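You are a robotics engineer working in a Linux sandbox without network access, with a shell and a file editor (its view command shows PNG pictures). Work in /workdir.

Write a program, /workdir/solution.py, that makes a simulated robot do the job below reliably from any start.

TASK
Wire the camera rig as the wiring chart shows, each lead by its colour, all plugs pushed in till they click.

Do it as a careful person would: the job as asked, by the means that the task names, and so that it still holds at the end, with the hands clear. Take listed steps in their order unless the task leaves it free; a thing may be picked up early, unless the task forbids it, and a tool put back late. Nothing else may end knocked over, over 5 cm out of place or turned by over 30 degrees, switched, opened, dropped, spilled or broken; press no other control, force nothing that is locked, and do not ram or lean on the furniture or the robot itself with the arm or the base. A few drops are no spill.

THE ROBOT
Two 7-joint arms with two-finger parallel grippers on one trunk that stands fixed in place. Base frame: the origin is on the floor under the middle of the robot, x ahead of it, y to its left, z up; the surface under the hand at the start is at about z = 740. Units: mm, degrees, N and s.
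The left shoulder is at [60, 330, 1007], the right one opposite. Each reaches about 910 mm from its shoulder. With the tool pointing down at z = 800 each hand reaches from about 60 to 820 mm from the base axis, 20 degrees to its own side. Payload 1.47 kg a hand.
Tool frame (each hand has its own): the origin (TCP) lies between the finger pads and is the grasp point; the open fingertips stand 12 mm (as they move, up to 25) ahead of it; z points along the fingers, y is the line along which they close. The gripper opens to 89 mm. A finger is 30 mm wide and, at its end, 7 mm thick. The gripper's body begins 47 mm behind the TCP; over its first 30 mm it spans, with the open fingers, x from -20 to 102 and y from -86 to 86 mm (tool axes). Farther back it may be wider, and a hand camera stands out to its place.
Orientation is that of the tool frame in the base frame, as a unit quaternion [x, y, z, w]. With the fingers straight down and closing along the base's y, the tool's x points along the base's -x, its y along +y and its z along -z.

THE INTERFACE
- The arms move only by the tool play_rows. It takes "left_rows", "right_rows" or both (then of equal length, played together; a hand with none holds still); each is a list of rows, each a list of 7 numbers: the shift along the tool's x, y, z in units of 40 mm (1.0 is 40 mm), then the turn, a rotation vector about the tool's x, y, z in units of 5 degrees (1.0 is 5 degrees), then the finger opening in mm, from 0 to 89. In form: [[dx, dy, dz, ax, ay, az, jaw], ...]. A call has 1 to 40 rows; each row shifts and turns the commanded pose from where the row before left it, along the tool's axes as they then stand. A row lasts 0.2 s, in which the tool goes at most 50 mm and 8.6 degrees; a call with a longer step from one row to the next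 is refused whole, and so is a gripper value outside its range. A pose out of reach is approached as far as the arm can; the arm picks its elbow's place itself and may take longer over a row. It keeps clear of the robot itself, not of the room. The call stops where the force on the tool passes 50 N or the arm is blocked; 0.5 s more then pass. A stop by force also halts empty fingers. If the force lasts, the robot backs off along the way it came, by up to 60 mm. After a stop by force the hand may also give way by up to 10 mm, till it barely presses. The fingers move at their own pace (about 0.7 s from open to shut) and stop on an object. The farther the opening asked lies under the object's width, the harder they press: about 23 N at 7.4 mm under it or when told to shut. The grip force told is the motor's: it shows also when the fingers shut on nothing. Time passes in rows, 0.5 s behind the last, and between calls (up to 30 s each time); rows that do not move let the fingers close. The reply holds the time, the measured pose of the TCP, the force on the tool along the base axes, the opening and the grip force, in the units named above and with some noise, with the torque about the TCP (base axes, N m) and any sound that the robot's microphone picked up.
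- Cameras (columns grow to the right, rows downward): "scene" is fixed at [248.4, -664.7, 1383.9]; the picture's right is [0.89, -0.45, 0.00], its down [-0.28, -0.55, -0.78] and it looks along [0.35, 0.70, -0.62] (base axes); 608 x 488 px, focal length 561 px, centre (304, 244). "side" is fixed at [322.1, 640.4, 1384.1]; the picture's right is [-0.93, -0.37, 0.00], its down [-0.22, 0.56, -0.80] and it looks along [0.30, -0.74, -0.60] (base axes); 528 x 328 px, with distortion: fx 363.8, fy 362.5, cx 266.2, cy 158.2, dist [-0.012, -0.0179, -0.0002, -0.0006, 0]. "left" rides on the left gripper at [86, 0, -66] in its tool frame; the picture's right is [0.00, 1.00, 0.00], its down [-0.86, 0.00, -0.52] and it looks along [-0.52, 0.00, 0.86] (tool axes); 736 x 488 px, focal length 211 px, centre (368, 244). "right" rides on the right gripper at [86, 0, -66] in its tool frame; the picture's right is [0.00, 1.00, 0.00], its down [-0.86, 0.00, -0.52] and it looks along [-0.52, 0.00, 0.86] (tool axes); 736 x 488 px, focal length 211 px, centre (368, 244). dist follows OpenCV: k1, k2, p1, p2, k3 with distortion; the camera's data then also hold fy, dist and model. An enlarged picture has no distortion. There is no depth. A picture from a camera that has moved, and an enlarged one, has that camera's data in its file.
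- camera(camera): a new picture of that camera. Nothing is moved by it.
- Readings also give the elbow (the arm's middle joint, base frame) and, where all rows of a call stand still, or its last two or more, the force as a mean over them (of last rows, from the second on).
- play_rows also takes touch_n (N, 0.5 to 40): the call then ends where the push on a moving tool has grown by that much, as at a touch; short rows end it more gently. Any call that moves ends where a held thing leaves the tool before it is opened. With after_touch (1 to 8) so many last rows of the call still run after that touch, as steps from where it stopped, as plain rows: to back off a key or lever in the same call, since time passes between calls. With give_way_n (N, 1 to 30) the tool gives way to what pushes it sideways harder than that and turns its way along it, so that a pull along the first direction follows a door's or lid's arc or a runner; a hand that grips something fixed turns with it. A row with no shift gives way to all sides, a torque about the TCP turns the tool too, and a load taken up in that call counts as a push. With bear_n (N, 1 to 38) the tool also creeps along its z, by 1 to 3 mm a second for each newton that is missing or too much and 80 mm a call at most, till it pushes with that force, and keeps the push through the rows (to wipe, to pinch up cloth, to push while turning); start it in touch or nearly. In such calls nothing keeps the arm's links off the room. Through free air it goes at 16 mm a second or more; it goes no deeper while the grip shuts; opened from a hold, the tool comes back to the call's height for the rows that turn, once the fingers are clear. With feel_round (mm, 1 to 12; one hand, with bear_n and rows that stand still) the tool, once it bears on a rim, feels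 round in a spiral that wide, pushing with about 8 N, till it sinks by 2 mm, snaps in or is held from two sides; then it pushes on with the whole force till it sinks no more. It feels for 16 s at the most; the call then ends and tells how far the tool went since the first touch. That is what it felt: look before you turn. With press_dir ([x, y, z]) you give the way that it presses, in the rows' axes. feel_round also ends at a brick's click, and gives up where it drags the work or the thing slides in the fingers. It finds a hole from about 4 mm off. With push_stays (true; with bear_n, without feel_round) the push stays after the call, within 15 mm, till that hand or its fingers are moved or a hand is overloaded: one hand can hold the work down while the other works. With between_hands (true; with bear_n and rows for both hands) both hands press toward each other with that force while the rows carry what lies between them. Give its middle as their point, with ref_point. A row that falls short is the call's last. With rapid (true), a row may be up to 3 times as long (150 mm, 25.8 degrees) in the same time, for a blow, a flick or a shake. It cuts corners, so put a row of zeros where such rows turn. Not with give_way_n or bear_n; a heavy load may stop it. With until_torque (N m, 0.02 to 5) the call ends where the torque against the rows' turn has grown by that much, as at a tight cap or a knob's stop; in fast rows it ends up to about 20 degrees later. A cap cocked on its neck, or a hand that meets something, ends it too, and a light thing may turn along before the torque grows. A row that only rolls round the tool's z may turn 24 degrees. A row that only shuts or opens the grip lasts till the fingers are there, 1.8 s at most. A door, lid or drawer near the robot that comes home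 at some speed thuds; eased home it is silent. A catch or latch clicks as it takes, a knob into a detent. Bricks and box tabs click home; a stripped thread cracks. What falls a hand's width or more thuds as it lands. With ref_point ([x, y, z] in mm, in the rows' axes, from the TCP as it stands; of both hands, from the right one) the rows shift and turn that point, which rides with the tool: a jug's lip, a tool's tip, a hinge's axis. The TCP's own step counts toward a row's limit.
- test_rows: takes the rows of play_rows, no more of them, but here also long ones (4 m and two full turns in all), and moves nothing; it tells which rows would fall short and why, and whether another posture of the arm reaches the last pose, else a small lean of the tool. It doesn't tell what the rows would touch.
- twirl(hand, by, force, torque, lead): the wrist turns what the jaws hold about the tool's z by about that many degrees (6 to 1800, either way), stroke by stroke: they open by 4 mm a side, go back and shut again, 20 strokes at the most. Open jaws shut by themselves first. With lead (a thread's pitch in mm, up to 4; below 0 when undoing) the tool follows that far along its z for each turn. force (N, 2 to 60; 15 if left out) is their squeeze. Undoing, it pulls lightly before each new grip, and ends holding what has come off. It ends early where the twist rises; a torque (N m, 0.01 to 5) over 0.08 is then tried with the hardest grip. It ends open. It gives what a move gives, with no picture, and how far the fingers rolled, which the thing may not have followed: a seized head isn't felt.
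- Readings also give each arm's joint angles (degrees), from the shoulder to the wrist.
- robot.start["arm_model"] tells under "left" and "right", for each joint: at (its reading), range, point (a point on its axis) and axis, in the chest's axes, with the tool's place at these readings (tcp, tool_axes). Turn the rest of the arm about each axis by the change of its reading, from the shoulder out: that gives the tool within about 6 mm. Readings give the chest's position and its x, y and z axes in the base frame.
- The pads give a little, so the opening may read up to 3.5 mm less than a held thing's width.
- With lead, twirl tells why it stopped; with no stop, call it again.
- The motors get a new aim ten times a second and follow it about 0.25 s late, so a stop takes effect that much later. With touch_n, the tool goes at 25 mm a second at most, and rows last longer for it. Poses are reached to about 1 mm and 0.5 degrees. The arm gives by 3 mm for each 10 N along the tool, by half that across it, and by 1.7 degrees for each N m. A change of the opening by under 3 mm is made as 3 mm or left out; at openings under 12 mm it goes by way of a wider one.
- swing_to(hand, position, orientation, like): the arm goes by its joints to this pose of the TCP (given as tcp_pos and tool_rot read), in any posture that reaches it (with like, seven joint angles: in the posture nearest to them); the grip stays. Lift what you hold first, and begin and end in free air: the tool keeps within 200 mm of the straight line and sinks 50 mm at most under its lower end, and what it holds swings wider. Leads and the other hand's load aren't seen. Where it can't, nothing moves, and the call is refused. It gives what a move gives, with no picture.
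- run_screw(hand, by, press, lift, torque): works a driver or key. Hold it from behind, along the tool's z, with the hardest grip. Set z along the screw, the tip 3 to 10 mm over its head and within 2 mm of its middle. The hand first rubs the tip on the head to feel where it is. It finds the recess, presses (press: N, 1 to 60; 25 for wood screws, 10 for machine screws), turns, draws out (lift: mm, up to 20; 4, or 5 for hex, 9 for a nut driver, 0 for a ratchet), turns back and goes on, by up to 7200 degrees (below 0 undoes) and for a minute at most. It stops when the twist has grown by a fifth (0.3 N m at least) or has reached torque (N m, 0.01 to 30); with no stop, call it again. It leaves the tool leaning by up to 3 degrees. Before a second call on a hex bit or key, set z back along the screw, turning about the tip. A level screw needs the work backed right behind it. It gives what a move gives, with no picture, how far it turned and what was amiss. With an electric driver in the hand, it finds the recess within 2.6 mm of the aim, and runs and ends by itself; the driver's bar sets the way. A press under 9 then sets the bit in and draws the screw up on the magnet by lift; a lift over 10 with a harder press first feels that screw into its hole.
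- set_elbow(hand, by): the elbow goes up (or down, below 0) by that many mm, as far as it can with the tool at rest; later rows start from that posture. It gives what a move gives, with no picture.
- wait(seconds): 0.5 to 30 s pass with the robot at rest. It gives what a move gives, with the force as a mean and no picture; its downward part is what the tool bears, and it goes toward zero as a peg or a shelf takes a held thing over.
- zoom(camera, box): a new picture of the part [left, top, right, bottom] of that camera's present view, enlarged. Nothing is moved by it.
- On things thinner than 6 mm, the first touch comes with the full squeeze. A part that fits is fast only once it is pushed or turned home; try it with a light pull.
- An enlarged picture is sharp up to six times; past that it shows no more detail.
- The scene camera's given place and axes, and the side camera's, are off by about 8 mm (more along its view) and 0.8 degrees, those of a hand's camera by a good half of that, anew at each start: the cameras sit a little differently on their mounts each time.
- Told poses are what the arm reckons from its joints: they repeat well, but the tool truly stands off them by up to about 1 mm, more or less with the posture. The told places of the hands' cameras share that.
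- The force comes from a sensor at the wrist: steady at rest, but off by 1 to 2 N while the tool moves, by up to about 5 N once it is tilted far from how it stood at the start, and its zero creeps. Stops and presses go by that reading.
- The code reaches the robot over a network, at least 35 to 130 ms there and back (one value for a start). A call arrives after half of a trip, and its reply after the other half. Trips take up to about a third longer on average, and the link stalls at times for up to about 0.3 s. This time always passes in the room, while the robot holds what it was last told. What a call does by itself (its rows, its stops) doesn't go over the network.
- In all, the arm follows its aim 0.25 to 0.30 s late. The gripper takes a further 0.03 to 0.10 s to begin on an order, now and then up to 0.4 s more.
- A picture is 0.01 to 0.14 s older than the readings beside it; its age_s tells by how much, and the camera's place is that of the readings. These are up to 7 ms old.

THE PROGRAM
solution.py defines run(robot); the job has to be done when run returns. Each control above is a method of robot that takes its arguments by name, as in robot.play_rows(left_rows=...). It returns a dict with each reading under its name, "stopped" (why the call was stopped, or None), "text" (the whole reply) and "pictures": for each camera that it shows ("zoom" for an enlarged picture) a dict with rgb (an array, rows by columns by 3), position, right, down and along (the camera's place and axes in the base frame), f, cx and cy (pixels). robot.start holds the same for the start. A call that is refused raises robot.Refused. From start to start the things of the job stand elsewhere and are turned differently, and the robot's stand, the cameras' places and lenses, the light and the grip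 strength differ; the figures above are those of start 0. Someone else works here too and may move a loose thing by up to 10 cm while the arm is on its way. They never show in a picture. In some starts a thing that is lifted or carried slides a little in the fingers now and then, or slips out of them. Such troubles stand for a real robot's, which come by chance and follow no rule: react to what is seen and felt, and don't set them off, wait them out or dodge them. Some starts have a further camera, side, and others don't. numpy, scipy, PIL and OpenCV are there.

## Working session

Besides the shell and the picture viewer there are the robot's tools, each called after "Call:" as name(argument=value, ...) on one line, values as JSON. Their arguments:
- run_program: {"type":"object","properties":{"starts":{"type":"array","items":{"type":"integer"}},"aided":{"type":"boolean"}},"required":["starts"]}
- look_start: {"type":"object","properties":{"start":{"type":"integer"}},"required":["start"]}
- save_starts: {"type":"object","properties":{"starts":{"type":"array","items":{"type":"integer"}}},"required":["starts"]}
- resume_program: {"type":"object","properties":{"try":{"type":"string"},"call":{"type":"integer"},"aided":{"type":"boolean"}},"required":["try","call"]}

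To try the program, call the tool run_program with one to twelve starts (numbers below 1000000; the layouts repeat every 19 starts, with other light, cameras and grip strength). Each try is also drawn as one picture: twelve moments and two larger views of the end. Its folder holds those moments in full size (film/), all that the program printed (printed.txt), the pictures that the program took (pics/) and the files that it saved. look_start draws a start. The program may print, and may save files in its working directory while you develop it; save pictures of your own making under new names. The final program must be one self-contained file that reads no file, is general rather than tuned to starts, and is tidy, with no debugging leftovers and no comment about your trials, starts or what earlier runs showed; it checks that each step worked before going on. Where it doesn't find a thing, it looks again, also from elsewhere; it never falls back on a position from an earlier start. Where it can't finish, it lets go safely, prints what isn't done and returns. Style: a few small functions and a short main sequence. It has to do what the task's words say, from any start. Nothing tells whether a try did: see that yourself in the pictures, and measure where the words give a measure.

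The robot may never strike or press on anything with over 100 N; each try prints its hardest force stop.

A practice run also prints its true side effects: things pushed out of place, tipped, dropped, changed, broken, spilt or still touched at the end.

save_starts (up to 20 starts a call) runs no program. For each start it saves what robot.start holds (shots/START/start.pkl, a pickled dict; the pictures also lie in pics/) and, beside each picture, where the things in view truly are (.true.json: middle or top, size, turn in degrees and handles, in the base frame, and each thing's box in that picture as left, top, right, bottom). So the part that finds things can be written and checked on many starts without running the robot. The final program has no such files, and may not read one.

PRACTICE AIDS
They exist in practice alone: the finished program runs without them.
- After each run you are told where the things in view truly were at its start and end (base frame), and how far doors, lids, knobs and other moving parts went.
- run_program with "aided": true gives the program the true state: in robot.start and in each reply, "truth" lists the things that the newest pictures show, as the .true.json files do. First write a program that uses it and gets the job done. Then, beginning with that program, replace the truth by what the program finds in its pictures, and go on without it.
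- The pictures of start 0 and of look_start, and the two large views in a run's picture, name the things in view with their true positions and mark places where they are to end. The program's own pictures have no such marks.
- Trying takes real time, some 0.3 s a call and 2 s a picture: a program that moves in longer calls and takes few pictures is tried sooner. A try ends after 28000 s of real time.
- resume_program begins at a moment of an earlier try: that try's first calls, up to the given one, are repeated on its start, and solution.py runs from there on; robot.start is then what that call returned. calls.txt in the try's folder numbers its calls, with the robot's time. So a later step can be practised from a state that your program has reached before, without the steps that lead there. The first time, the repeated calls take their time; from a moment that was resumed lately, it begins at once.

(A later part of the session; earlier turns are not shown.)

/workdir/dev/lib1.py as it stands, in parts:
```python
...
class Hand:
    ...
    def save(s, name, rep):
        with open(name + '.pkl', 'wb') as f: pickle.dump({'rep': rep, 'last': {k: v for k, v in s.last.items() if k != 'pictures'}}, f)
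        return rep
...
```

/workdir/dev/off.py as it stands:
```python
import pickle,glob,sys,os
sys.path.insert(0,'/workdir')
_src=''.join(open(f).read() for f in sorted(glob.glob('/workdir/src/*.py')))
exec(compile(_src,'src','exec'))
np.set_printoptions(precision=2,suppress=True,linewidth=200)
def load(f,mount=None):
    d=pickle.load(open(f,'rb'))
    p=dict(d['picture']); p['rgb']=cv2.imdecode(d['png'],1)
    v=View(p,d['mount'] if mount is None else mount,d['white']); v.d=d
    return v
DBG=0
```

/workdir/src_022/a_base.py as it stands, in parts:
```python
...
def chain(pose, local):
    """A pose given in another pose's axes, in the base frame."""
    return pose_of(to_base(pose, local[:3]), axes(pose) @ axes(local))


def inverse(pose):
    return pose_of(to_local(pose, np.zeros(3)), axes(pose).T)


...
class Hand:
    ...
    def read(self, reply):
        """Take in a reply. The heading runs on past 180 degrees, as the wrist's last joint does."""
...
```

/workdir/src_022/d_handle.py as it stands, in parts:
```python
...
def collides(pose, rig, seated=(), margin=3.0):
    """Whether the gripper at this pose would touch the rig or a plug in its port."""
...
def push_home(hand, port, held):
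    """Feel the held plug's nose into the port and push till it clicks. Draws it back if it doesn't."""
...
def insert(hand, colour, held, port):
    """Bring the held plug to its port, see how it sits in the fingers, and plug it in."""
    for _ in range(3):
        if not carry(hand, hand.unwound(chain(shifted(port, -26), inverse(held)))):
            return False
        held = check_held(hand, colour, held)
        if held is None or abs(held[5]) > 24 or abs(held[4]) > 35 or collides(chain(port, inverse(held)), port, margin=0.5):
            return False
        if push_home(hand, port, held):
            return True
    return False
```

View /workdir/v/charts.png

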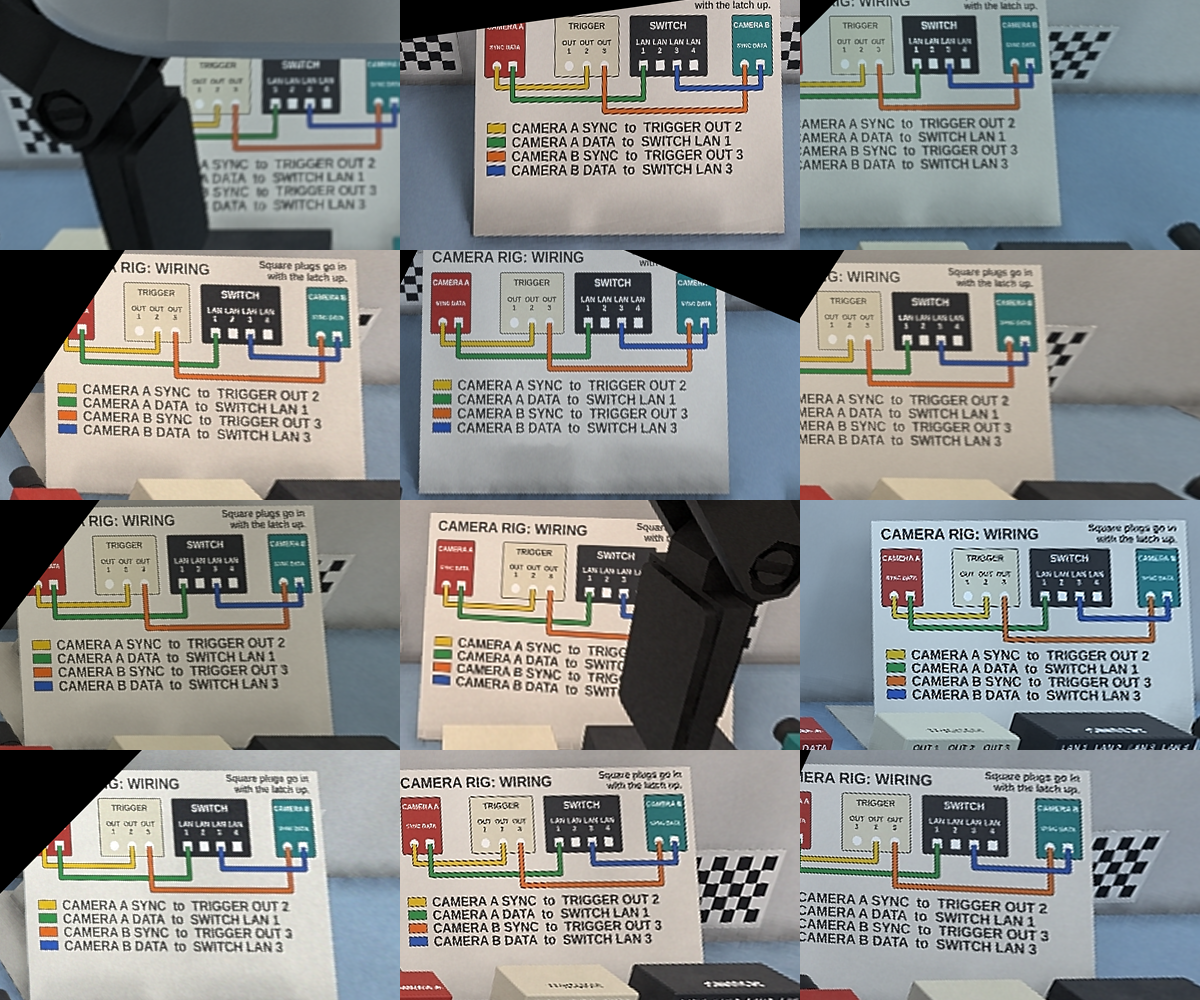

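```bash
cd /workdir && python - <<'E'
p='src/a_base.py'; s=open(p).read(); open(p,'w').write(s.rstrip('\n')+'\n')
p='src/d_handle.py'; s=open(p).read()
old="""        if held is None or abs(held[5]) > 24 or abs(held[4]) > 35 or collides(chain(port, inverse(held)), port, margin=0.5):
            return False
        if push_home(hand, port, held):
"""
new="""        if held is None or abs(held[5]) > 24 or abs(held[4]) > 35:
            return False
        if collides(chain(port, inverse(held)), port, margin=0.5):
            return False
        if push_home(hand, port, held):
"""
assert old in s
open(p,'w').write(s.replace(old,new))
E
cat > final.sh <<'E'
#!/bin/sh
cd /workdir
cat src/*.py | grep -vE '^\s*note\(' > solution.py
python -m pyflakes solution.py 2>/dev/null; python -c "import solution"; wc -l solution.py
E
./final.sh; grep -nE 'note|truth|open\(|pickle' solution.py; python - <<'E'
import ast,re
s=open('/workdir/solution.py').read()
t=ast.parse(s)
names=[n.name for n in ast.walk(t) if isinstance(n,(ast.FunctionDef,ast.ClassDef))]+[x.id for n in t.body if isinstance(n,ast.Assign) for x in n.targets if isinstance(x,ast.Name)]
print([n for n in names if len(re.findall(r'\b'+n+r'\b',s))<2])
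for f in ast.walk(t):
    if isinstance(f,ast.FunctionDef):
        st={n.id for n in ast.walk(f) if isinstance(n,ast.Name) and isinstance(n.ctx,ast.Store)}|{a.arg for a in f.args.args}
        ld={n.id for n in ast.walk(f) if isinstance(n,ast.Name) and isinstance(n.ctx,ast.Load)}
        if st-ld-{'_','self'}: print(f.name, st-ld-{'_','self'})
print(re.findall(r'\n{4,}',s))
E
rm -rf src_023; cp -r src src_023; python -c "print([(s,s%19) for s in range(200,224)])"
```

```text
953 solution.py
['run']
[]
[(200, 10), (201, 11), (202, 12), (203, 13), (204, 14), (205, 15), (206, 16), (207, 17), (208, 18), (209, 0), (210, 1), (211, 2), (212, 3), (213, 4), (214, 5), (215, 6), (216, 7), (217, 8), (218, 9), (219, 10), (220, 11), (221, 12), (222, 13), (223, 14)]
```

Call:
run_program(starts=[202,203,204,205,206,207,208,209,210,212,217,218])

```text
start 202: the program ran to its end; ended at 905 s after 541 calls; force stops 0; side effects: none; picture: runs/023_start202/film.png
truly, at the start (base frame, mm): yellow lead middle [677.0, 218.0, 776.0]; yellow plug middle [587.0, 93.0, 746.0], turned 155.0 degrees; yellow plug middle [628.0, 74.0, 746.0], turned 155.0 degrees; green lead middle [621.0, -232.0, 743.0]; green plug middle [592.0, -73.0, 746.0], turned 3.0 degrees; green plug middle [636.0, -71.0, 746.0], turned 3.0 degrees; orange lead middle [519.0, 221.0, 743.0]; orange plug middle [445.0, 77.0, 746.0], turned 160.0 degrees; orange plug middle [486.0, 62.0, 746.0], turned 160.0 degrees; blue lead middle [492.0, -257.0, 743.0]; blue plug middle [479.0, -96.0, 746.0], turned -3.0 degrees; blue plug middle [523.0, -98.0, 746.0], turned -3.0 degrees
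truly, at the end (base frame, mm): yellow lead middle [563.0, 227.0, 785.0]; yellow plug middle [688.0, 90.0, 790.0], turned 90.0 degrees; yellow plug middle [688.0, 293.0, 790.0], turned -90.0 degrees; green lead middle [546.0, 109.0, 762.0]; green plug middle [687.0, 257.0, 790.0], turned -90.0 degrees; green plug middle [687.0, -38.0, 790.0], turned -90.0 degrees; orange lead middle [548.0, -107.0, 764.0]; orange plug middle [688.0, -267.0, 790.0], turned -90.0 degrees; orange plug middle [688.0, 50.0, 790.0], turned -90.0 degrees; blue lead middle [535.0, -213.0, 761.0]; blue plug middle [688.0, -114.0, 790.0], turned -90.0 degrees; blue plug middle [687.0, -303.0, 790.0], turned -90.0 degrees

start 203: the program ran to its end; ended at 900 s after 549 calls; force stops 0; side effects: none; picture: runs/023_start203/film.png
truly, at the start (base frame, mm): yellow lead middle [664.0, 253.0, 743.0]; yellow plug middle [609.0, 111.0, 746.0], turned 150.0 degrees; yellow plug middle [647.0, 89.0, 746.0], turned 150.0 degrees; green lead middle [624.0, -242.0, 743.0]; green plug middle [589.0, -84.0, 746.0], turned 5.0 degrees; green plug middle [632.0, -80.0, 746.0], turned 5.0 degrees; orange lead middle [513.0, 210.0, 743.0]; orange plug middle [467.0, 55.0, 746.0], turned 172.0 degrees; orange plug middle [511.0, 48.0, 746.0], turned 172.0 degrees; blue lead middle [497.0, -261.0, 743.0]; blue plug middle [481.0, -100.0, 746.0], turned -2.0 degrees; blue plug middle [525.0, -101.0, 746.0], turned -2.0 degrees
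truly, at the end (base frame, mm): yellow lead middle [537.0, 178.0, 761.0]; yellow plug middle [688.0, 90.0, 790.0], turned -90.0 degrees; yellow plug middle [688.0, 293.0, 790.0], turned -90.0 degrees; green lead middle [546.0, 108.0, 763.0]; green plug middle [687.0, 257.0, 790.0], turned -90.0 degrees; green plug middle [688.0, -38.0, 790.0], turned -90.0 degrees; orange lead middle [549.0, -108.0, 764.0]; orange plug middle [688.0, -267.0, 790.0], turned -90.0 degrees; orange plug middle [688.0, 50.0, 790.0], turned -90.0 degrees; blue lead middle [535.0, -212.0, 761.0]; blue plug middle [688.0, -114.0, 790.0], turned -90.0 degrees; blue plug middle [688.0, -303.0, 790.0], turned -90.0 degrees

start 204: the program ran to its end; ended at 897 s after 552 calls; force stops 0; side effects: none; picture: runs/023_start204/film.png
truly, at the start (base frame, mm): yellow lead middle [629.0, 289.0, 743.0]; yellow plug middle [621.0, 133.0, 746.0], turned 173.0 degrees; yellow plug middle [665.0, 128.0, 746.0], turned 173.0 degrees; green lead middle [640.0, -167.0, 743.0]; green plug middle [580.0, -17.0, 746.0], turned 14.0 degrees; green plug middle [623.0, -6.0, 746.0], turned 14.0 degrees; orange lead middle [490.0, 323.0, 743.0]; orange plug middle [494.0, 161.0, 746.0], turned -171.0 degrees; orange plug middle [537.0, 168.0, 746.0], turned -171.0 degrees; blue lead middle [430.0, -197.0, 743.0]; blue plug middle [488.0, -46.0, 746.0], turned -29.0 degrees; blue plug middle [526.0, -67.0, 746.0], turned -29.0 degrees
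truly, at the end (base frame, mm): yellow lead middle [536.0, 232.0, 761.0]; yellow plug middle [688.0, 140.0, 790.0], turned -90.0 degrees; yellow plug middle [688.0, 343.0, 790.0], turned -90.0 degrees; green lead middle [545.0, 157.0, 763.0]; green plug middle [687.0, 307.0, 790.0], turned -90.0 degrees; green plug middle [687.0, 12.0, 790.0], turned -90.0 degrees; orange lead middle [548.0, -56.0, 765.0]; orange plug middle [688.0, -217.0, 790.0], turned -90.0 degrees; orange plug middle [688.0, 100.0, 790.0], turned -90.0 degrees; blue lead middle [535.0, -162.0, 761.0]; blue plug middle [688.0, -64.0, 790.0], turned -90.0 degrees; blue plug middle [687.0, -253.0, 790.0], turned -90.0 degrees

start 205: the program ran to its end; ended at 940 s after 571 calls; force stops 0; side effects: none; picture: runs/023_start205/film.png
truly, at the start (base frame, mm): yellow lead middle [589.0, 270.0, 743.0]; yellow plug middle [589.0, 108.0, 746.0], turned -172.0 degrees; yellow plug middle [633.0, 114.0, 746.0], turned -172.0 degrees; green lead middle [659.0, -163.0, 743.0]; green plug middle [629.0, -12.0, 746.0], turned 16.0 degrees; green plug middle [671.0, 1.0, 746.0], turned 16.0 degrees; orange lead middle [471.0, 274.0, 743.0]; orange plug middle [482.0, 113.0, 746.0], turned -168.0 degrees; orange plug middle [525.0, 122.0, 746.0], turned -168.0 degrees; blue lead middle [425.0, -128.0, 743.0]; blue plug middle [472.0, 26.0, 746.0], turned -25.0 degrees; blue plug middle [512.0, 8.0, 746.0], turned -25.0 degrees
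truly, at the end (base frame, mm): yellow lead middle [536.0, 244.0, 760.0]; yellow plug middle [688.0, 140.0, 790.0], turned -90.0 degrees; yellow plug middle [688.0, 343.0, 790.0], turned -90.0 degrees; green lead middle [546.0, 167.0, 763.0]; green plug middle [687.0, 307.0, 790.0], turned -90.0 degrees; green plug middle [687.0, 12.0, 790.0], turned -90.0 degrees; orange lead middle [548.0, -56.0, 764.0]; orange plug middle [688.0, -217.0, 790.0], turned -90.0 degrees; orange plug middle [688.0, 100.0, 790.0], turned -90.0 degrees; blue lead middle [535.0, -162.0, 761.0]; blue plug middle [688.0, -64.0, 790.0], turned -90.0 degrees; blue plug middle [688.0, -253.0, 790.0], turned -90.0 degrees

start 206: the program ran to its end; ended at 913 s after 556 calls; force stops 0; side effects: none; picture: runs/023_start206/film.png
truly, at the start (base frame, mm): yellow lead middle [664.0, 242.0, 743.0]; yellow plug middle [616.0, 95.0, 746.0], turned 156.0 degrees; yellow plug middle [656.0, 77.0, 746.0], turned 156.0 degrees; green lead middle [656.0, -236.0, 743.0]; green plug middle [606.0, -90.0, 746.0], turned 24.0 degrees; green plug middle [646.0, -72.0, 746.0], turned 24.0 degrees; orange lead middle [530.0, 169.0, 743.0]; orange plug middle [558.0, 9.0, 746.0], turned -162.0 degrees; orange plug middle [600.0, 22.0, 746.0], turned -162.0 degrees; blue lead middle [465.0, -343.0, 743.0]; blue plug middle [471.0, -181.0, 746.0], turned -10.0 degrees; blue plug middle [514.0, -189.0, 746.0], turned -10.0 degrees
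truly, at the end (base frame, mm): yellow lead middle [536.0, 182.0, 761.0]; yellow plug middle [688.0, 90.0, 790.0], turned -90.0 degrees; yellow plug middle [688.0, 293.0, 790.0], turned -90.0 degrees; green lead middle [546.0, 117.0, 763.0]; green plug middle [687.0, 257.0, 790.0], turned -90.0 degrees; green plug middle [688.0, -37.0, 790.0], turned -90.0 degrees; orange lead middle [549.0, -107.0, 764.0]; orange plug middle [688.0, -267.0, 790.0], turned -90.0 degrees; orange plug middle [688.0, 50.0, 790.0], turned -90.0 degrees; blue lead middle [535.0, -212.0, 761.0]; blue plug middle [688.0, -114.0, 790.0], turned -90.0 degrees; blue plug middle [688.0, -303.0, 790.0], turned -90.0 degrees

start 207: the program ran to its end; ended at 888 s after 537 calls; force stops 0; side effects: none; picture: runs/023_start207/film.png
truly, at the start (base frame, mm): yellow lead middle [582.0, 249.0, 743.0]; yellow plug middle [604.0, 91.0, 746.0], turned -169.0 degrees; yellow plug middle [647.0, 99.0, 746.0], turned -160.0 degrees; green lead middle [644.0, -291.0, 743.0]; green plug middle [590.0, -138.0, 746.0], turned 12.0 degrees; green plug middle [633.0, -130.0, 746.0], turned 12.0 degrees; orange lead middle [491.0, 302.0, 744.0]; orange plug middle [485.0, 126.0, 746.0], turned -179.0 degrees; orange plug middle [527.0, 159.0, 746.0], turned -178.0 degrees; blue lead middle [472.0, -215.0, 743.0]; blue plug middle [496.0, -55.0, 746.0], turned -17.0 degrees; blue plug middle [539.0, -67.0, 746.0], turned -17.0 degrees
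truly, at the end (base frame, mm): yellow lead middle [536.0, 195.0, 760.0]; yellow plug middle [688.0, 90.0, 790.0], turned -90.0 degrees; yellow plug middle [688.0, 293.0, 790.0], turned -90.0 degrees; green lead middle [546.0, 107.0, 760.0]; green plug middle [687.0, 257.0, 790.0], turned -90.0 degrees; green plug middle [687.0, -38.0, 790.0], turned -90.0 degrees; orange lead middle [576.0, -109.0, 763.0]; orange plug middle [688.0, -267.0, 790.0], turned -90.0 degrees; orange plug middle [688.0, 50.0, 790.0], turned -90.0 degrees; blue lead middle [535.0, -212.0, 762.0]; blue plug middle [688.0, -114.0, 790.0], turned -90.0 degrees; blue plug middle [688.0, -303.0, 790.0], turned -90.0 degrees

start 208: the program ran to its end; ended at 920 s after 550 calls; force stops 0; side effects: none; picture: runs/023_start208/film.png
truly, at the start (base frame, mm): yellow lead middle [655.0, 264.0, 743.0]; yellow plug middle [590.0, 123.0, 747.0], turned 149.0 degrees; yellow plug middle [634.0, 100.0, 746.0], turned 149.0 degrees; green lead middle [656.0, -223.0, 744.0]; green plug middle [612.0, -75.0, 746.0], turned 20.0 degrees; green plug middle [653.0, -60.0, 746.0], turned 20.0 degrees; orange lead middle [579.0, 163.0, 743.0]; orange plug middle [569.0, 2.0, 746.0], turned -176.0 degrees; orange plug middle [612.0, 5.0, 746.0], turned -176.0 degrees; blue lead middle [618.0, -282.0, 743.0]; blue plug middle [514.0, -158.0, 746.0], turned 32.0 degrees; blue plug middle [552.0, -135.0, 746.0], turned 32.0 degrees
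truly, at the end (base frame, mm): yellow lead middle [538.0, 174.0, 761.0]; yellow plug middle [688.0, 90.0, 790.0], turned -90.0 degrees; yellow plug middle [688.0, 293.0, 790.0], turned -90.0 degrees; green lead middle [547.0, 124.0, 763.0]; green plug middle [687.0, 257.0, 790.0], turned -90.0 degrees; green plug middle [687.0, -37.0, 790.0], turned -90.0 degrees; orange lead middle [548.0, -106.0, 764.0]; orange plug middle [688.0, -267.0, 790.0], turned -90.0 degrees; orange plug middle [688.0, 50.0, 790.0], turned -90.0 degrees; blue lead middle [535.0, -212.0, 761.0]; blue plug middle [688.0, -114.0, 790.0], turned -90.0 degrees; blue plug middle [688.0, -303.0, 790.0], turned -90.0 degrees

start 209: the program ran to its end; ended at 2013 s after 1167 calls; force stops 0; side effects: none; picture: runs/023_start209/film.png
truly, at the start (base frame, mm): yellow lead middle [428.0, 110.0, 743.0]; yellow plug middle [510.0, -38.0, 746.0], turned -145.0 degrees; yellow plug middle [537.0, 1.0, 746.0], turned -151.0 degrees; green lead middle [606.0, -342.0, 744.0]; green plug middle [622.0, -181.0, 746.0], turned -13.0 degrees; green plug middle [665.0, -192.0, 746.0], turned -13.0 degrees; orange lead middle [429.0, 230.0, 744.0]; orange plug middle [462.0, 65.0, 746.0], turned -157.0 degrees; orange plug middle [514.0, 97.0, 746.0], turned -158.0 degrees; blue lead middle [532.0, -351.0, 744.0]; blue plug middle [486.0, -194.0, 746.0], turned 9.0 degrees; blue plug middle [528.0, -193.0, 746.0], turned 3.0 degrees
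truly, at the end (base frame, mm): yellow lead middle [536.0, 191.0, 760.0]; yellow plug middle [688.0, 90.0, 790.0], turned -90.0 degrees; yellow plug middle [688.0, 293.0, 790.0], turned -90.0 degrees; green lead middle [549.0, 100.0, 761.0]; green plug middle [687.0, 257.0, 790.0], turned -90.0 degrees; green plug middle [687.0, -37.0, 790.0], turned -90.0 degrees; orange lead middle [550.0, -110.0, 760.0]; orange plug middle [688.0, -267.0, 790.0], turned -90.0 degrees; orange plug middle [688.0, 50.0, 790.0], turned -90.0 degrees; blue lead middle [506.0, -246.0, 754.0]; blue plug middle [687.0, -114.0, 790.0], turned -90.0 degrees; blue plug middle [518.0, -403.0, 749.0], turned 136.0 degrees
Not done: the blue lead is not in CAMERA B DATA.

start 210: the program ran to its end; ended at 893 s after 544 calls; force stops 0; side effects: none; picture: runs/023_start210/film.png
truly, at the start (base frame, mm): yellow lead middle [588.0, 165.0, 743.0]; yellow plug middle [607.0, 4.0, 746.0], turned -165.0 degrees; yellow plug middle [650.0, 15.0, 746.0], turned -165.0 degrees; green lead middle [640.0, -250.0, 743.0]; green plug middle [613.0, -90.0, 746.0], turned 2.0 degrees; green plug middle [657.0, -89.0, 746.0], turned 2.0 degrees; orange lead middle [502.0, 179.0, 743.0]; orange plug middle [507.0, 17.0, 746.0], turned -171.0 degrees; orange plug middle [550.0, 24.0, 746.0], turned -171.0 degrees; blue lead middle [522.0, -215.0, 743.0]; blue plug middle [493.0, -56.0, 746.0], turned 2.0 degrees; blue plug middle [537.0, -55.0, 746.0], turned 2.0 degrees
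truly, at the end (base frame, mm): yellow lead middle [536.0, 198.0, 760.0]; yellow plug middle [688.0, 90.0, 790.0], turned -90.0 degrees; yellow plug middle [688.0, 293.0, 790.0], turned -90.0 degrees; green lead middle [546.0, 106.0, 763.0]; green plug middle [687.0, 257.0, 790.0], turned -90.0 degrees; green plug middle [688.0, -38.0, 790.0], turned -90.0 degrees; orange lead middle [548.0, -106.0, 764.0]; orange plug middle [688.0, -267.0, 790.0], turned -90.0 degrees; orange plug middle [688.0, 50.0, 790.0], turned -90.0 degrees; blue lead middle [535.0, -212.0, 761.0]; blue plug middle [688.0, -114.0, 790.0], turned -90.0 degrees; blue plug middle [688.0, -303.0, 790.0], turned -90.0 degrees

start 212: the program ran to its end; ended at 912 s after 519 calls; force stops 0; side effects: none; picture: runs/023_start212/film.png
truly, at the start (base frame, mm): yellow lead middle [643.0, 282.0, 743.0]; yellow plug middle [622.0, 129.0, 746.0], turned 167.0 degrees; yellow plug middle [665.0, 118.0, 746.0], turned 167.0 degrees; green lead middle [634.0, -195.0, 743.0]; green plug middle [595.0, -48.0, 746.0], turned 23.0 degrees; green plug middle [637.0, -31.0, 746.0], turned 22.0 degrees; orange lead middle [550.0, 289.0, 743.0]; orange plug middle [512.0, 131.0, 746.0], turned 174.0 degrees; orange plug middle [556.0, 127.0, 746.0], turned 174.0 degrees; blue lead middle [602.0, -116.0, 743.0]; blue plug middle [530.0, 29.0, 746.0], turned 18.0 degrees; blue plug middle [572.0, 42.0, 746.0], turned 21.0 degrees
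truly, at the end (base frame, mm): yellow lead middle [536.0, 230.0, 761.0]; yellow plug middle [688.0, 140.0, 790.0], turned -90.0 degrees; yellow plug middle [688.0, 343.0, 790.0], turned -90.0 degrees; green lead middle [547.0, 168.0, 762.0]; green plug middle [687.0, 307.0, 790.0], turned -90.0 degrees; green plug middle [687.0, 12.0, 790.0], turned -90.0 degrees; orange lead middle [577.0, -59.0, 763.0]; orange plug middle [688.0, -217.0, 790.0], turned -89.0 degrees; orange plug middle [688.0, 100.0, 790.0], turned -90.0 degrees; blue lead middle [535.0, -162.0, 762.0]; blue plug middle [687.0, -64.0, 790.0], turned -90.0 degrees; blue plug middle [687.0, -253.0, 790.0], turned -90.0 degrees

start 217: the program ran to its end; ended at 918 s after 560 calls; force stops 0; side effects: none; picture: runs/023_start217/film.png
truly, at the start (base frame, mm): yellow lead middle [635.0, 238.0, 743.0]; yellow plug middle [578.0, 86.0, 746.0], turned 167.0 degrees; yellow plug middle [621.0, 76.0, 746.0], turned 167.0 degrees; green lead middle [602.0, -251.0, 743.0]; green plug middle [626.0, -91.0, 746.0], turned -16.0 degrees; green plug middle [668.0, -103.0, 746.0], turned -16.0 degrees; orange lead middle [528.0, 259.0, 743.0]; orange plug middle [455.0, 115.0, 746.0], turned 161.0 degrees; orange plug middle [496.0, 100.0, 746.0], turned 161.0 degrees; blue lead middle [428.0, -217.0, 743.0]; blue plug middle [503.0, -74.0, 746.0], turned -36.0 degrees; blue plug middle [539.0, -100.0, 746.0], turned -36.0 degrees
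truly, at the end (base frame, mm): yellow lead middle [536.0, 249.0, 760.0]; yellow plug middle [688.0, 140.0, 790.0], turned -90.0 degrees; yellow plug middle [688.0, 343.0, 790.0], turned -90.0 degrees; green lead middle [546.0, 157.0, 762.0]; green plug middle [687.0, 307.0, 790.0], turned -90.0 degrees; green plug middle [687.0, 12.0, 790.0], turned -90.0 degrees; orange lead middle [549.0, -57.0, 764.0]; orange plug middle [688.0, -217.0, 790.0], turned -90.0 degrees; orange plug middle [688.0, 100.0, 790.0], turned -90.0 degrees; blue lead middle [535.0, -163.0, 761.0]; blue plug middle [688.0, -64.0, 790.0], turned -90.0 degrees; blue plug middle [687.0, -253.0, 790.0], turned -90.0 degrees

start 218: the program ran to its end; ended at 962 s after 578 calls; force stops 0; side effects: none; picture: runs/023_start218/film.png
truly, at the start (base frame, mm): yellow lead middle [662.0, 284.0, 743.0]; yellow plug middle [617.0, 136.0, 746.0], turned 157.0 degrees; yellow plug middle [658.0, 119.0, 746.0], turned 157.0 degrees; green lead middle [625.0, -204.0, 743.0]; green plug middle [603.0, -44.0, 746.0], turned 0.0 degrees; green plug middle [647.0, -44.0, 746.0], turned 0.0 degrees; orange lead middle [578.0, 210.0, 743.0]; orange plug middle [534.0, 54.0, 746.0], turned 172.0 degrees; orange plug middle [577.0, 48.0, 746.0], turned 172.0 degrees; blue lead middle [545.0, -200.0, 743.0]; blue plug middle [522.0, -40.0, 746.0], turned 0.0 degrees; blue plug middle [566.0, -40.0, 746.0], turned 0.0 degrees
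truly, at the end (base frame, mm): yellow lead middle [537.0, 178.0, 761.0]; yellow plug middle [688.0, 90.0, 790.0], turned -90.0 degrees; yellow plug middle [688.0, 293.0, 790.0], turned -90.0 degrees; green lead middle [546.0, 108.0, 763.0]; green plug middle [687.0, 257.0, 790.0], turned -90.0 degrees; green plug middle [688.0, -37.0, 790.0], turned -90.0 degrees; orange lead middle [549.0, -108.0, 764.0]; orange plug middle [688.0, -267.0, 790.0], turned -90.0 degrees; orange plug middle [688.0, 50.0, 790.0], turned -90.0 degrees; blue lead middle [535.0, -212.0, 761.0]; blue plug middle [688.0, -114.0, 790.0], turned -90.0 degrees; blue plug middle [688.0, -303.0, 790.0], turned -90.0 degrees
```

```bash
cd /workdir; ls runs/023_start209 runs/023_start209/film; ls runs/023_start209/pics | wc -l; ls runs/023_start209/pics | head -8; cat runs/023_start209/printed.txt; head -5 runs/023_start209/calls.txt | cut -c1-300; cp solution.py final_023.py
```

```text
runs/023_start209:
calls.txt
film
film.png
pics
printed.txt
solution.py

runs/023_start209/film:
00_0s.png
01_54s.png
02_103s.png
03_171s.png
04_274s.png
05_423s.png
06_718s.png
07_903s.png
08_1115s.png
09_1372s.png
10_1692s.png
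11_2013s.png
316
000_left.json
000_left.png
000_right.json
000_right.png
000_scene.json
000_scene.png
000_side.json
000_side.png
Not done: the blue lead is not in CAMERA B DATA.
1 4.0 s play_rows
2 4.8 s play_rows
3 6.6 s swing_to
4 7.8 s play_rows
5 8.6 s play_rows
```

View /workdir/runs/023_start209/film.png

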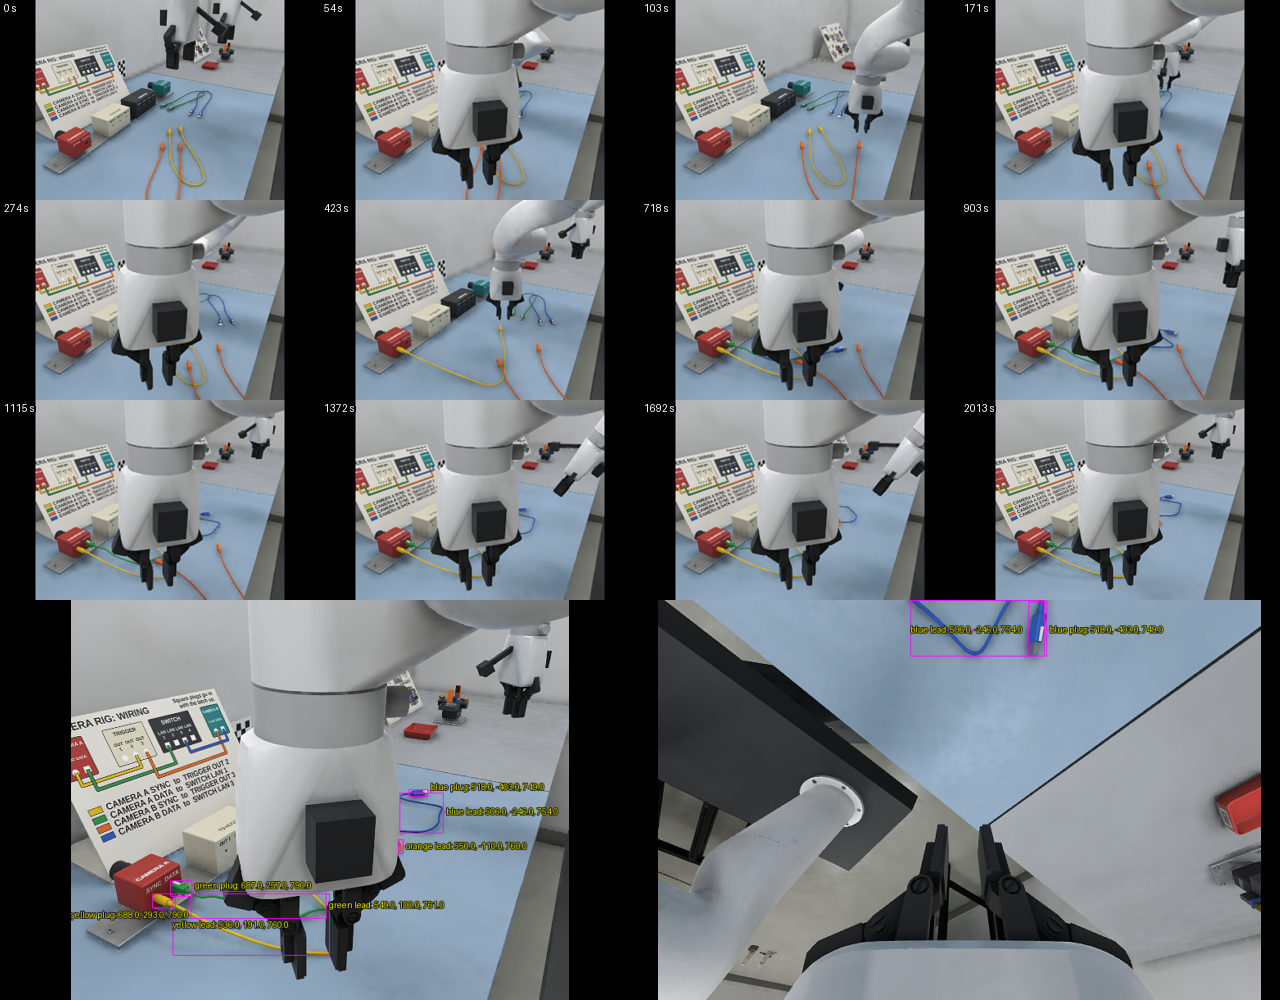

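```bash
cd /workdir && ls runs/023_start209/pics/*.png | xargs -n1 basename | tr '\n' ' '; grep -nE 'zoom|camera' runs/023_start209/calls.txt | awk '{printf "%s:%s ", $1, $2}' | sed -E 's/[0-9]+:([0-9]+):/\1@/g' | cut -c1-2500
```

```text
000_left.png 000_right.png 000_scene.png 000_side.png 007_left.png 012_zoom.png 015_zoom.png 019_zoom.png 023_zoom.png 027_zoom.png 030_zoom.png 039_zoom.png 042_zoom.png 046_zoom.png 051_zoom.png 054_zoom.png 058_zoom.png 065_zoom.png 073_zoom.png 095_zoom.png 1002_zoom.png 1005_zoom.png 1008_zoom.png 1014_zoom.png 1020_zoom.png 1024_zoom.png 102_zoom.png 1039_zoom.png 1045_zoom.png 1062_zoom.png 1068_zoom.png 1072_zoom.png 1086_zoom.png 1092_zoom.png 1110_zoom.png 1116_zoom.png 1120_zoom.png 1134_zoom.png 1140_zoom.png 1160_zoom.png 1166_zoom.png 1170_zoom.png 1184_zoom.png 1190_zoom.png 1208_zoom.png 1211_zoom.png 1214_zoom.png 1217_zoom.png 1223_zoom.png 1226_zoom.png 1229_zoom.png 1232_zoom.png 123_zoom.png 126_zoom.png 137_zoom.png 157_zoom.png 164_zoom.png 183_zoom.png 189_zoom.png 199_zoom.png 218_zoom.png 225_zoom.png 244_zoom.png 250_zoom.png 257_zoom.png 261_zoom.png 273_zoom.png 285_zoom.png 288_zoom.png 295_zoom.png 299_zoom.png 312_zoom.png 323_zoom.png 326_zoom.png 336_zoom.png 340_zoom.png 353_zoom.png 363_zoom.png 370_zoom.png 376_zoom.png 380_zoom.png 394_zoom.png 405_zoom.png 408_zoom.png 415_zoom.png 421_zoom.png 425_zoom.png 437_zoom.png 448_zoom.png 454_zoom.png 461_zoom.png 465_zoom.png 476_zoom.png 487_zoom.png 490_zoom.png 496_zoom.png 500_zoom.png 512_zoom.png 522_zoom.png 526_zoom.png 532_zoom.png 536_zoom.png 550_zoom.png 557_zoom.png 574_zoom.png 581_zoom.png 585_zoom.png 599_zoom.png 602_zoom.png 608_zoom.png 627_zoom.png 633_zoom.png 637_zoom.png 652_zoom.png 658_zoom.png 679_zoom.png 685_zoom.png 689_zoom.png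 701_zoom.png 714_zoom.png 720_zoom.png 726_zoom.png 730_zoom.png 741_zoom.png 756_zoom.png 759_zoom.png 762_zoom.png 765_zoom.png 768_zoom.png 774_zoom.png 777_zoom.png 780_zoom.png 783_zoom.png 789_zoom.png 796_zoom.png 800_zoom.png 814_zoom.png 820_zoom.png 838_zoom.png 844_zoom.png 848_zoom.png 862_zoom.png 868_zoom.png 886_zoom.png 892_zoom.png 896_zoom.png 910_zoom.png 916_zoom.png 935_zoom.png 941_zoom.png 945_zoom.png 960_zoom.png 966_zoom.png 984_zoom.png 987_zoom.png 990_zoom.png 993_zoom.png 999_zoom.png 6@8.7 10@12.9 13@15.7 16@19.2 20@23.2 23@26.4 26@29.9 33@43.0 36@46.1 39@49.5 43@55.3 46@58.2 49@61.5 55@71.0 61@79.7 78@109.1 84@118.5 101@152.1 104@155.7 113@171.8 130@202.5 136@212.7 153@243.1 159@254.8 168@269.5 185@300.8 191@312.1 208@342.9 214@355.6 220@363.6 224@367.2 235@394.6 246@411.6 249@415.9 255@425.1 259@428.6 271@451.6 282@468.3 285@472.3 294@487.1 298@491.0 310@514.6 320@530.3 326@540.1 332@551.5 336@555.3 349@589.4 359@624.0 362@627.8 368@640.0 374@652.7 378@656.4 389@682.7 400@699.7 406@708.4 412@718.1 416@721.7 427@745.2 437@761.1 440@765.0 446@776.8 450@780.6 461@813.2 471@851.3 474@855.8 480@868.1 484@872.2 498@895.5 504@907.1 521@941.7 527@953.4 531@957.5 545@981.0 548@986.3 554@998.5 572@1033.7 578@1043.9 582@1047.8 596@1071.4 602@1083.3 622@1120.7 628@1129.6 632@1133.5 644@1157.4 656@1175.2 662@1186.7 668@1196.4 672@1200.1 683@1230.7 697@1250.1 700@1254.1 703@1256.6 706@1261.0 709@1265.1 715@1276.7 718@1278.9 721@1282.0 724@1286.0 730@1295.0 736@1305.2 740@1309.0 754@1331.3 760@1340.3 777@1373.3 783@1384.2 787@1387.9 801@1410.2 807@1421.1 824@1454.3 830@1463.9 834@1467.8 848@1490.2 854@1500.9 872@1534.0 878@1544.8 882@1550.0 897@1573.1 903@1584.4 920@1616.6 923@1618.9 926@1621.8 929@1624.5 935@1636.0 938@1638.2 941@1641.2 944@1644.3 950@1656.5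 956@1666.9 960@1670.8 974@1693.3 980@1702.9 997@1735.6 1003@1744.9 1007@1748.9 1021@1771.5 1027@1781.2 1044@1814.9 1050@1824.5 1054@1828.6 1068@1851.4 1074@1862.1 1093@1896.8 1099@1906.9 1103@1911.5 1117@1934.6 1123@1946.8 1140@1979.2 1143@1981.7 1146@1984.5 1149@1987.0 1155@1997.4 1158@2001.2 1161@2004.2 1164@2008.1 
```

```bash
cd /workdir && cat > dev/pm.py <<'E'
import sys
from PIL import Image, ImageDraw
run=sys.argv[1]; ids=sys.argv[2:]
W,H=460,305; C=3
m=Image.new('RGB',(C*W,((len(ids)+C-1)//C)*H))
for k,i in enumerate(ids):
    im=Image.open(f'runs/{run}/pics/{int(i):03d}_zoom.png').convert('RGB').resize((W,H))
    ImageDraw.Draw(im).text((4,4),i,fill=(255,255,0))
    m.paste(im,(k%C*W,k//C*H))
m.save('v/m.png')
E
python dev/pm.py 023_start209 065 157 183 218 244 363 408 448 454 487 490 496
```

```text
(no output)
```

View /workdir/v/m.png

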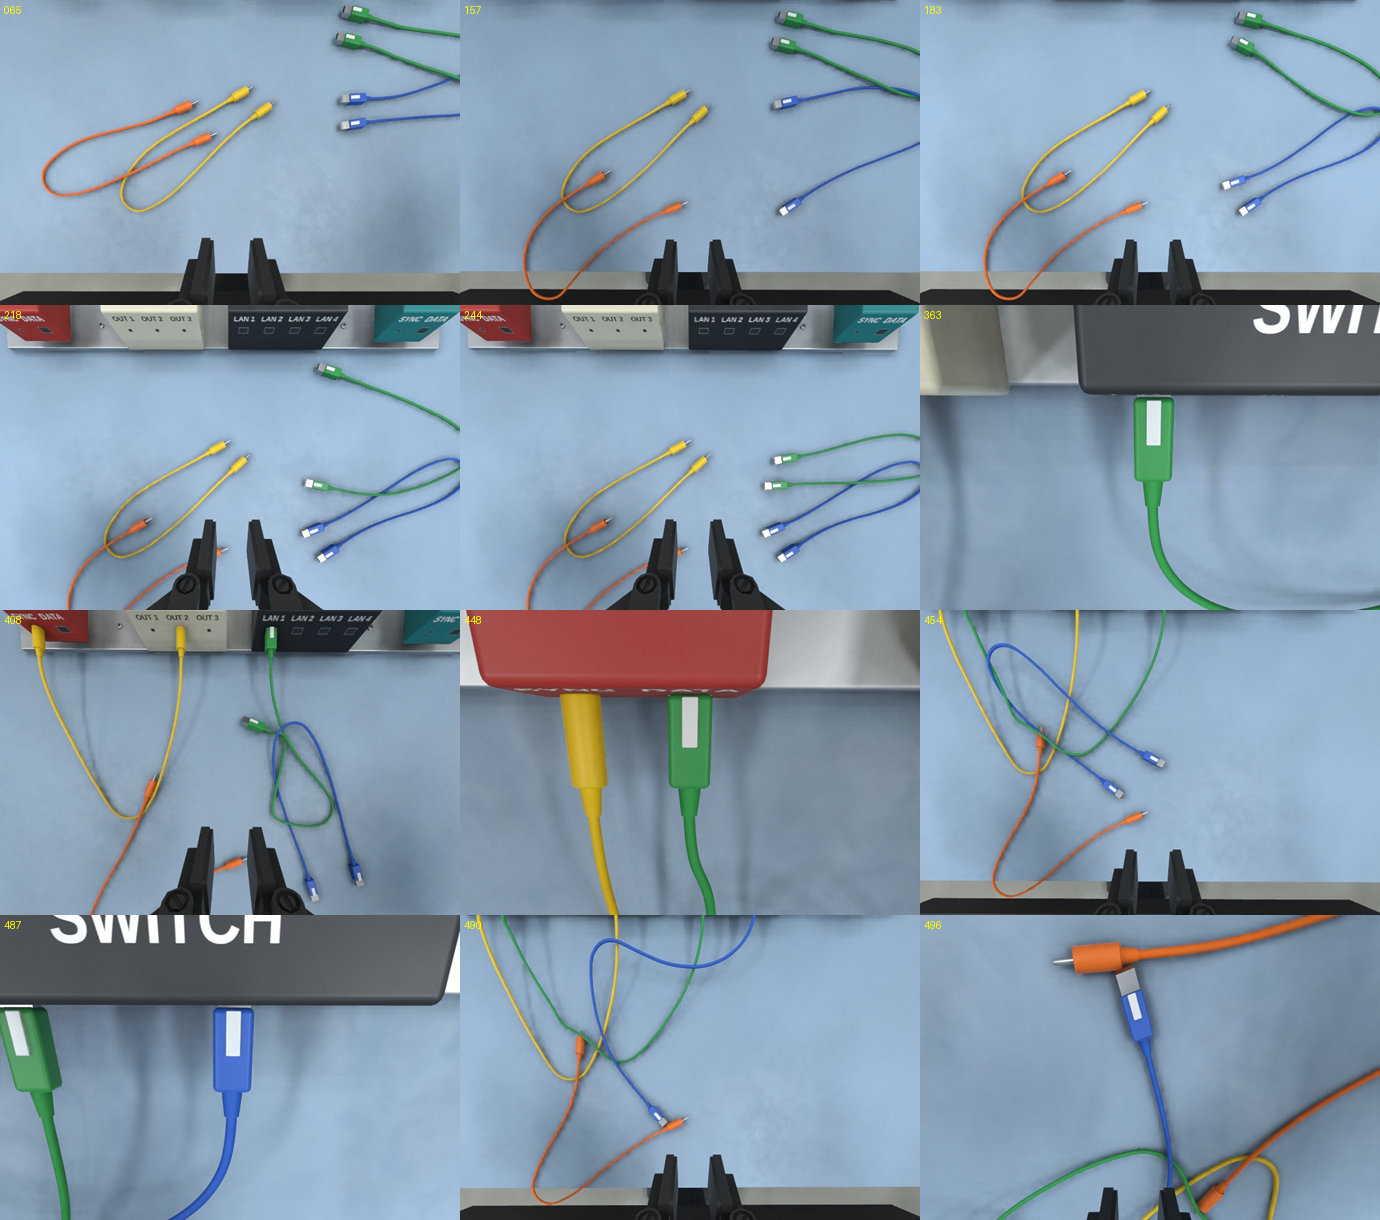

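```bash
cd /workdir && python dev/pm.py 023_start209 500 512 522 526 532 550 557 574 581 602 608 627
```

```text
(no output)
```

View /workdir/v/m.png

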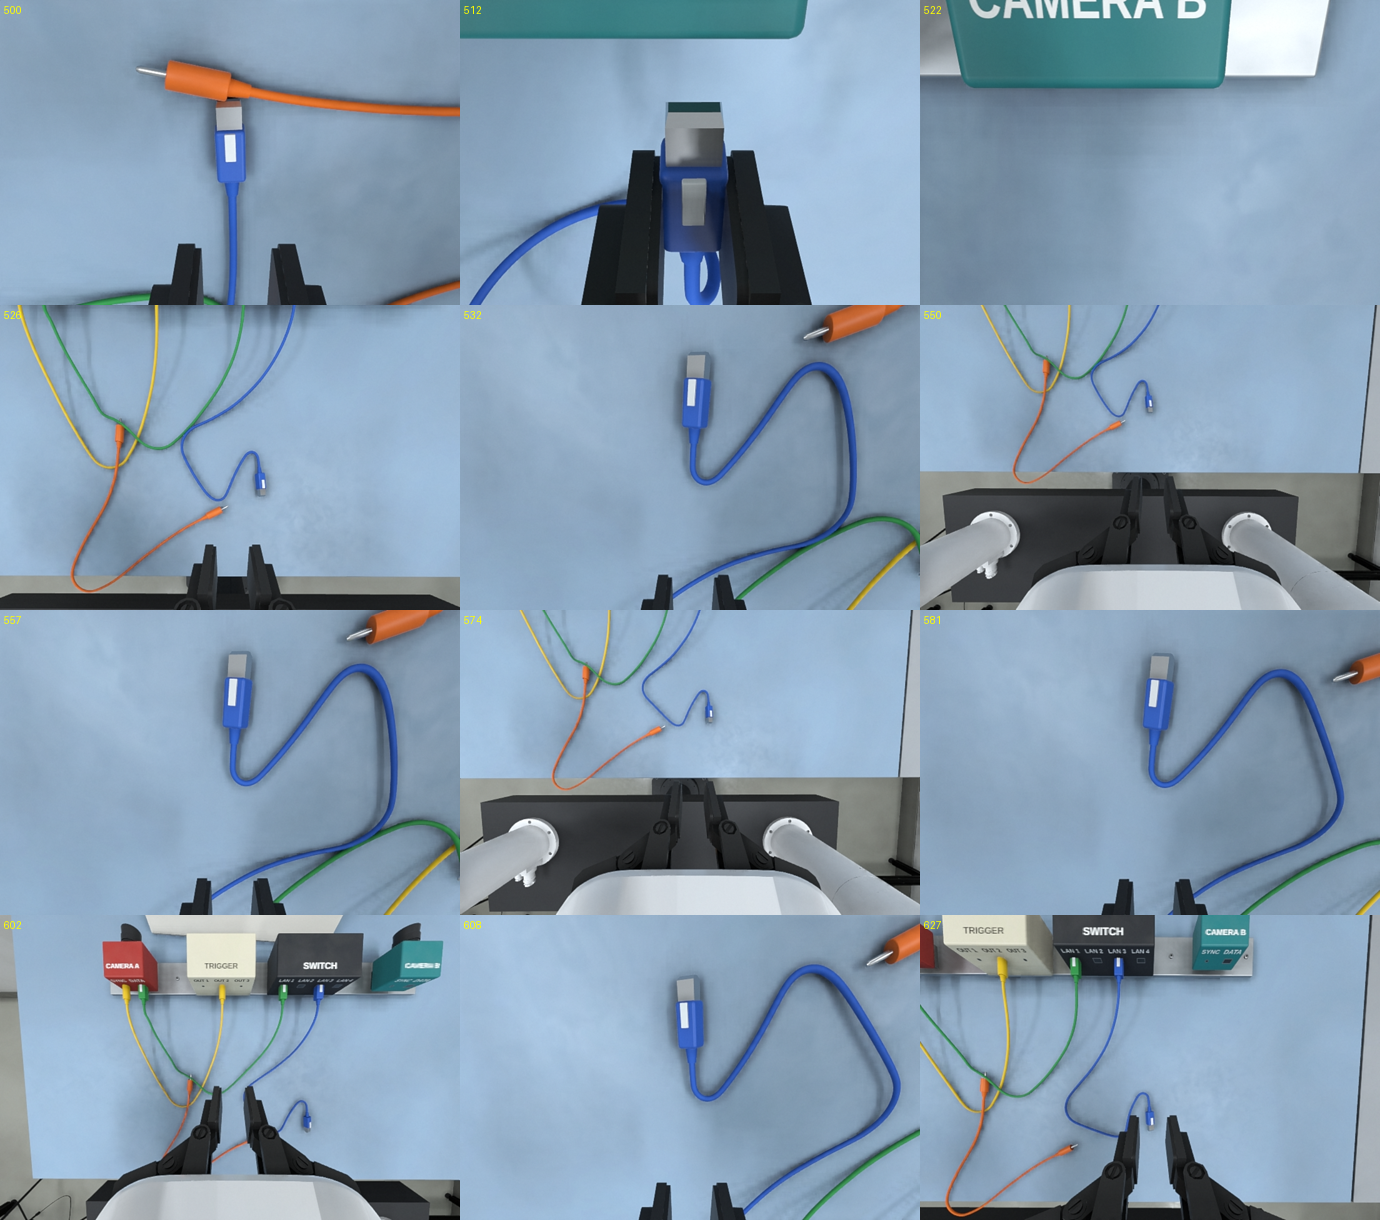

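```bash
cd /workdir && cat dev/mk_resume.py; cat runs/023_start209/pics/012_zoom.json | tr -d ' \n' | cut -c1-500; echo; sed -n '438,476p' runs/023_start209/calls.txt | tr '\n' ';'
```

```text
# mk_resume.py run call 'code' : solution.py that restores the job's state at that call and runs code
import sys,re,pickle,glob,numpy as np
exec(open('/workdir/dev/off.py').read())
run,call,code=sys.argv[1],int(sys.argv[2]),sys.argv[3]
d='/workdir/runs/'+run; ports={}; done={}; mounts={}
for l in open(d+'/log.txt'):
    m=re.match(r'  \[v(\d+)\] (\w+) call (\d+)',l)
    if m: f=f'{d}/v{m[1]}.pkl'
    m=re.match(r'c(\d+) check \((.*?), (.*?)\) (\S+)',l)
    if m:
        v=pickle.load(open(f,'rb')); key=(m[2],m[3]); mounts[v['hand']]=(v['mount'].tolist(),v['white'].tolist())
        ports[key]=shifted(np.r_[v['args'][0][0],round(v['pose'][3],1),0,0],20).tolist()
    m=re.match(r'c(\d+) DONE \((.*?), (.*?)\)',l)
    if m and int(m[1])<=call: done[(m[2],m[3])]=0.0
src=''.join(open(f).read() for f in sorted(glob.glob('/workdir/src/*.py')))
src+=f'''
def run(robot):
    robot.start['pictures'] = {{n: robot.camera(camera=n)['pictures'][n] for n in ('left', 'right')}}
    job = Job(robot)
    job.ports = {{k: np.array(v) for k, v in {ports!r}.items()}}
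    job.done = {done!r}
    for h in job.hands: h.mount, h.white = (np.array(v) for v in {mounts!r}[h.name])
    job.rig = np.mean([shifted(p, 0, -(DEVICES[n][0] + DEVICES[n][1][l])) for (n, l), p in job.ports.items()], 0)
    {code}
    for h in job.hands: h.park()
'''
open('/workdir/solution.py','w').write(src+open('/workdir/dev/hooks.py').read())
print(len(ports),done)
{"position":[543.4,247.3,853.5],"right":[-0.2008,0.9797,0.0031],"down":[0.3465,0.0681,0.9356],"along":[0.9164,0.1889,-0.3531],"f":631.6,"cx":369.6,"cy":244.1,"age_s":0.073}

438 764.1 s play_rows;439 765.0 s play_rows;440 765.0 s zoom;441 768.2 s play_rows;442 773.0 s swing_to;443 775.0 s play_rows;444 775.9 s play_rows;445 776.7 s play_rows;446 776.8 s zoom;447 778.9 s play_rows;448 779.8 s play_rows;449 780.6 s play_rows;450 780.6 s zoom;451 781.9 s play_rows;452 782.8 s play_rows;453 784.0 s play_rows;454 785.6 s play_rows;455 787.9 s play_rows;456 788.7 s play_rows;457 790.1 s play_rows;458 793.5 s play_rows;459 812.4 s play_rows;460 813.2 s play_rows;461 813.2 s zoom;462 814.2 s play_rows;463 831.1 s play_rows;464 836.9 s play_rows;465 838.3 s play_rows;466 839.7 s play_rows;467 841.9 s play_rows;468 844.1 s play_rows;469 850.5 s play_rows;470 851.3 s play_rows;471 851.3 s zoom;472 854.9 s play_rows;473 855.8 s play_rows;474 855.8 s zoom;475 859.1 s play_rows;476 864.4 s swing_to;
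```

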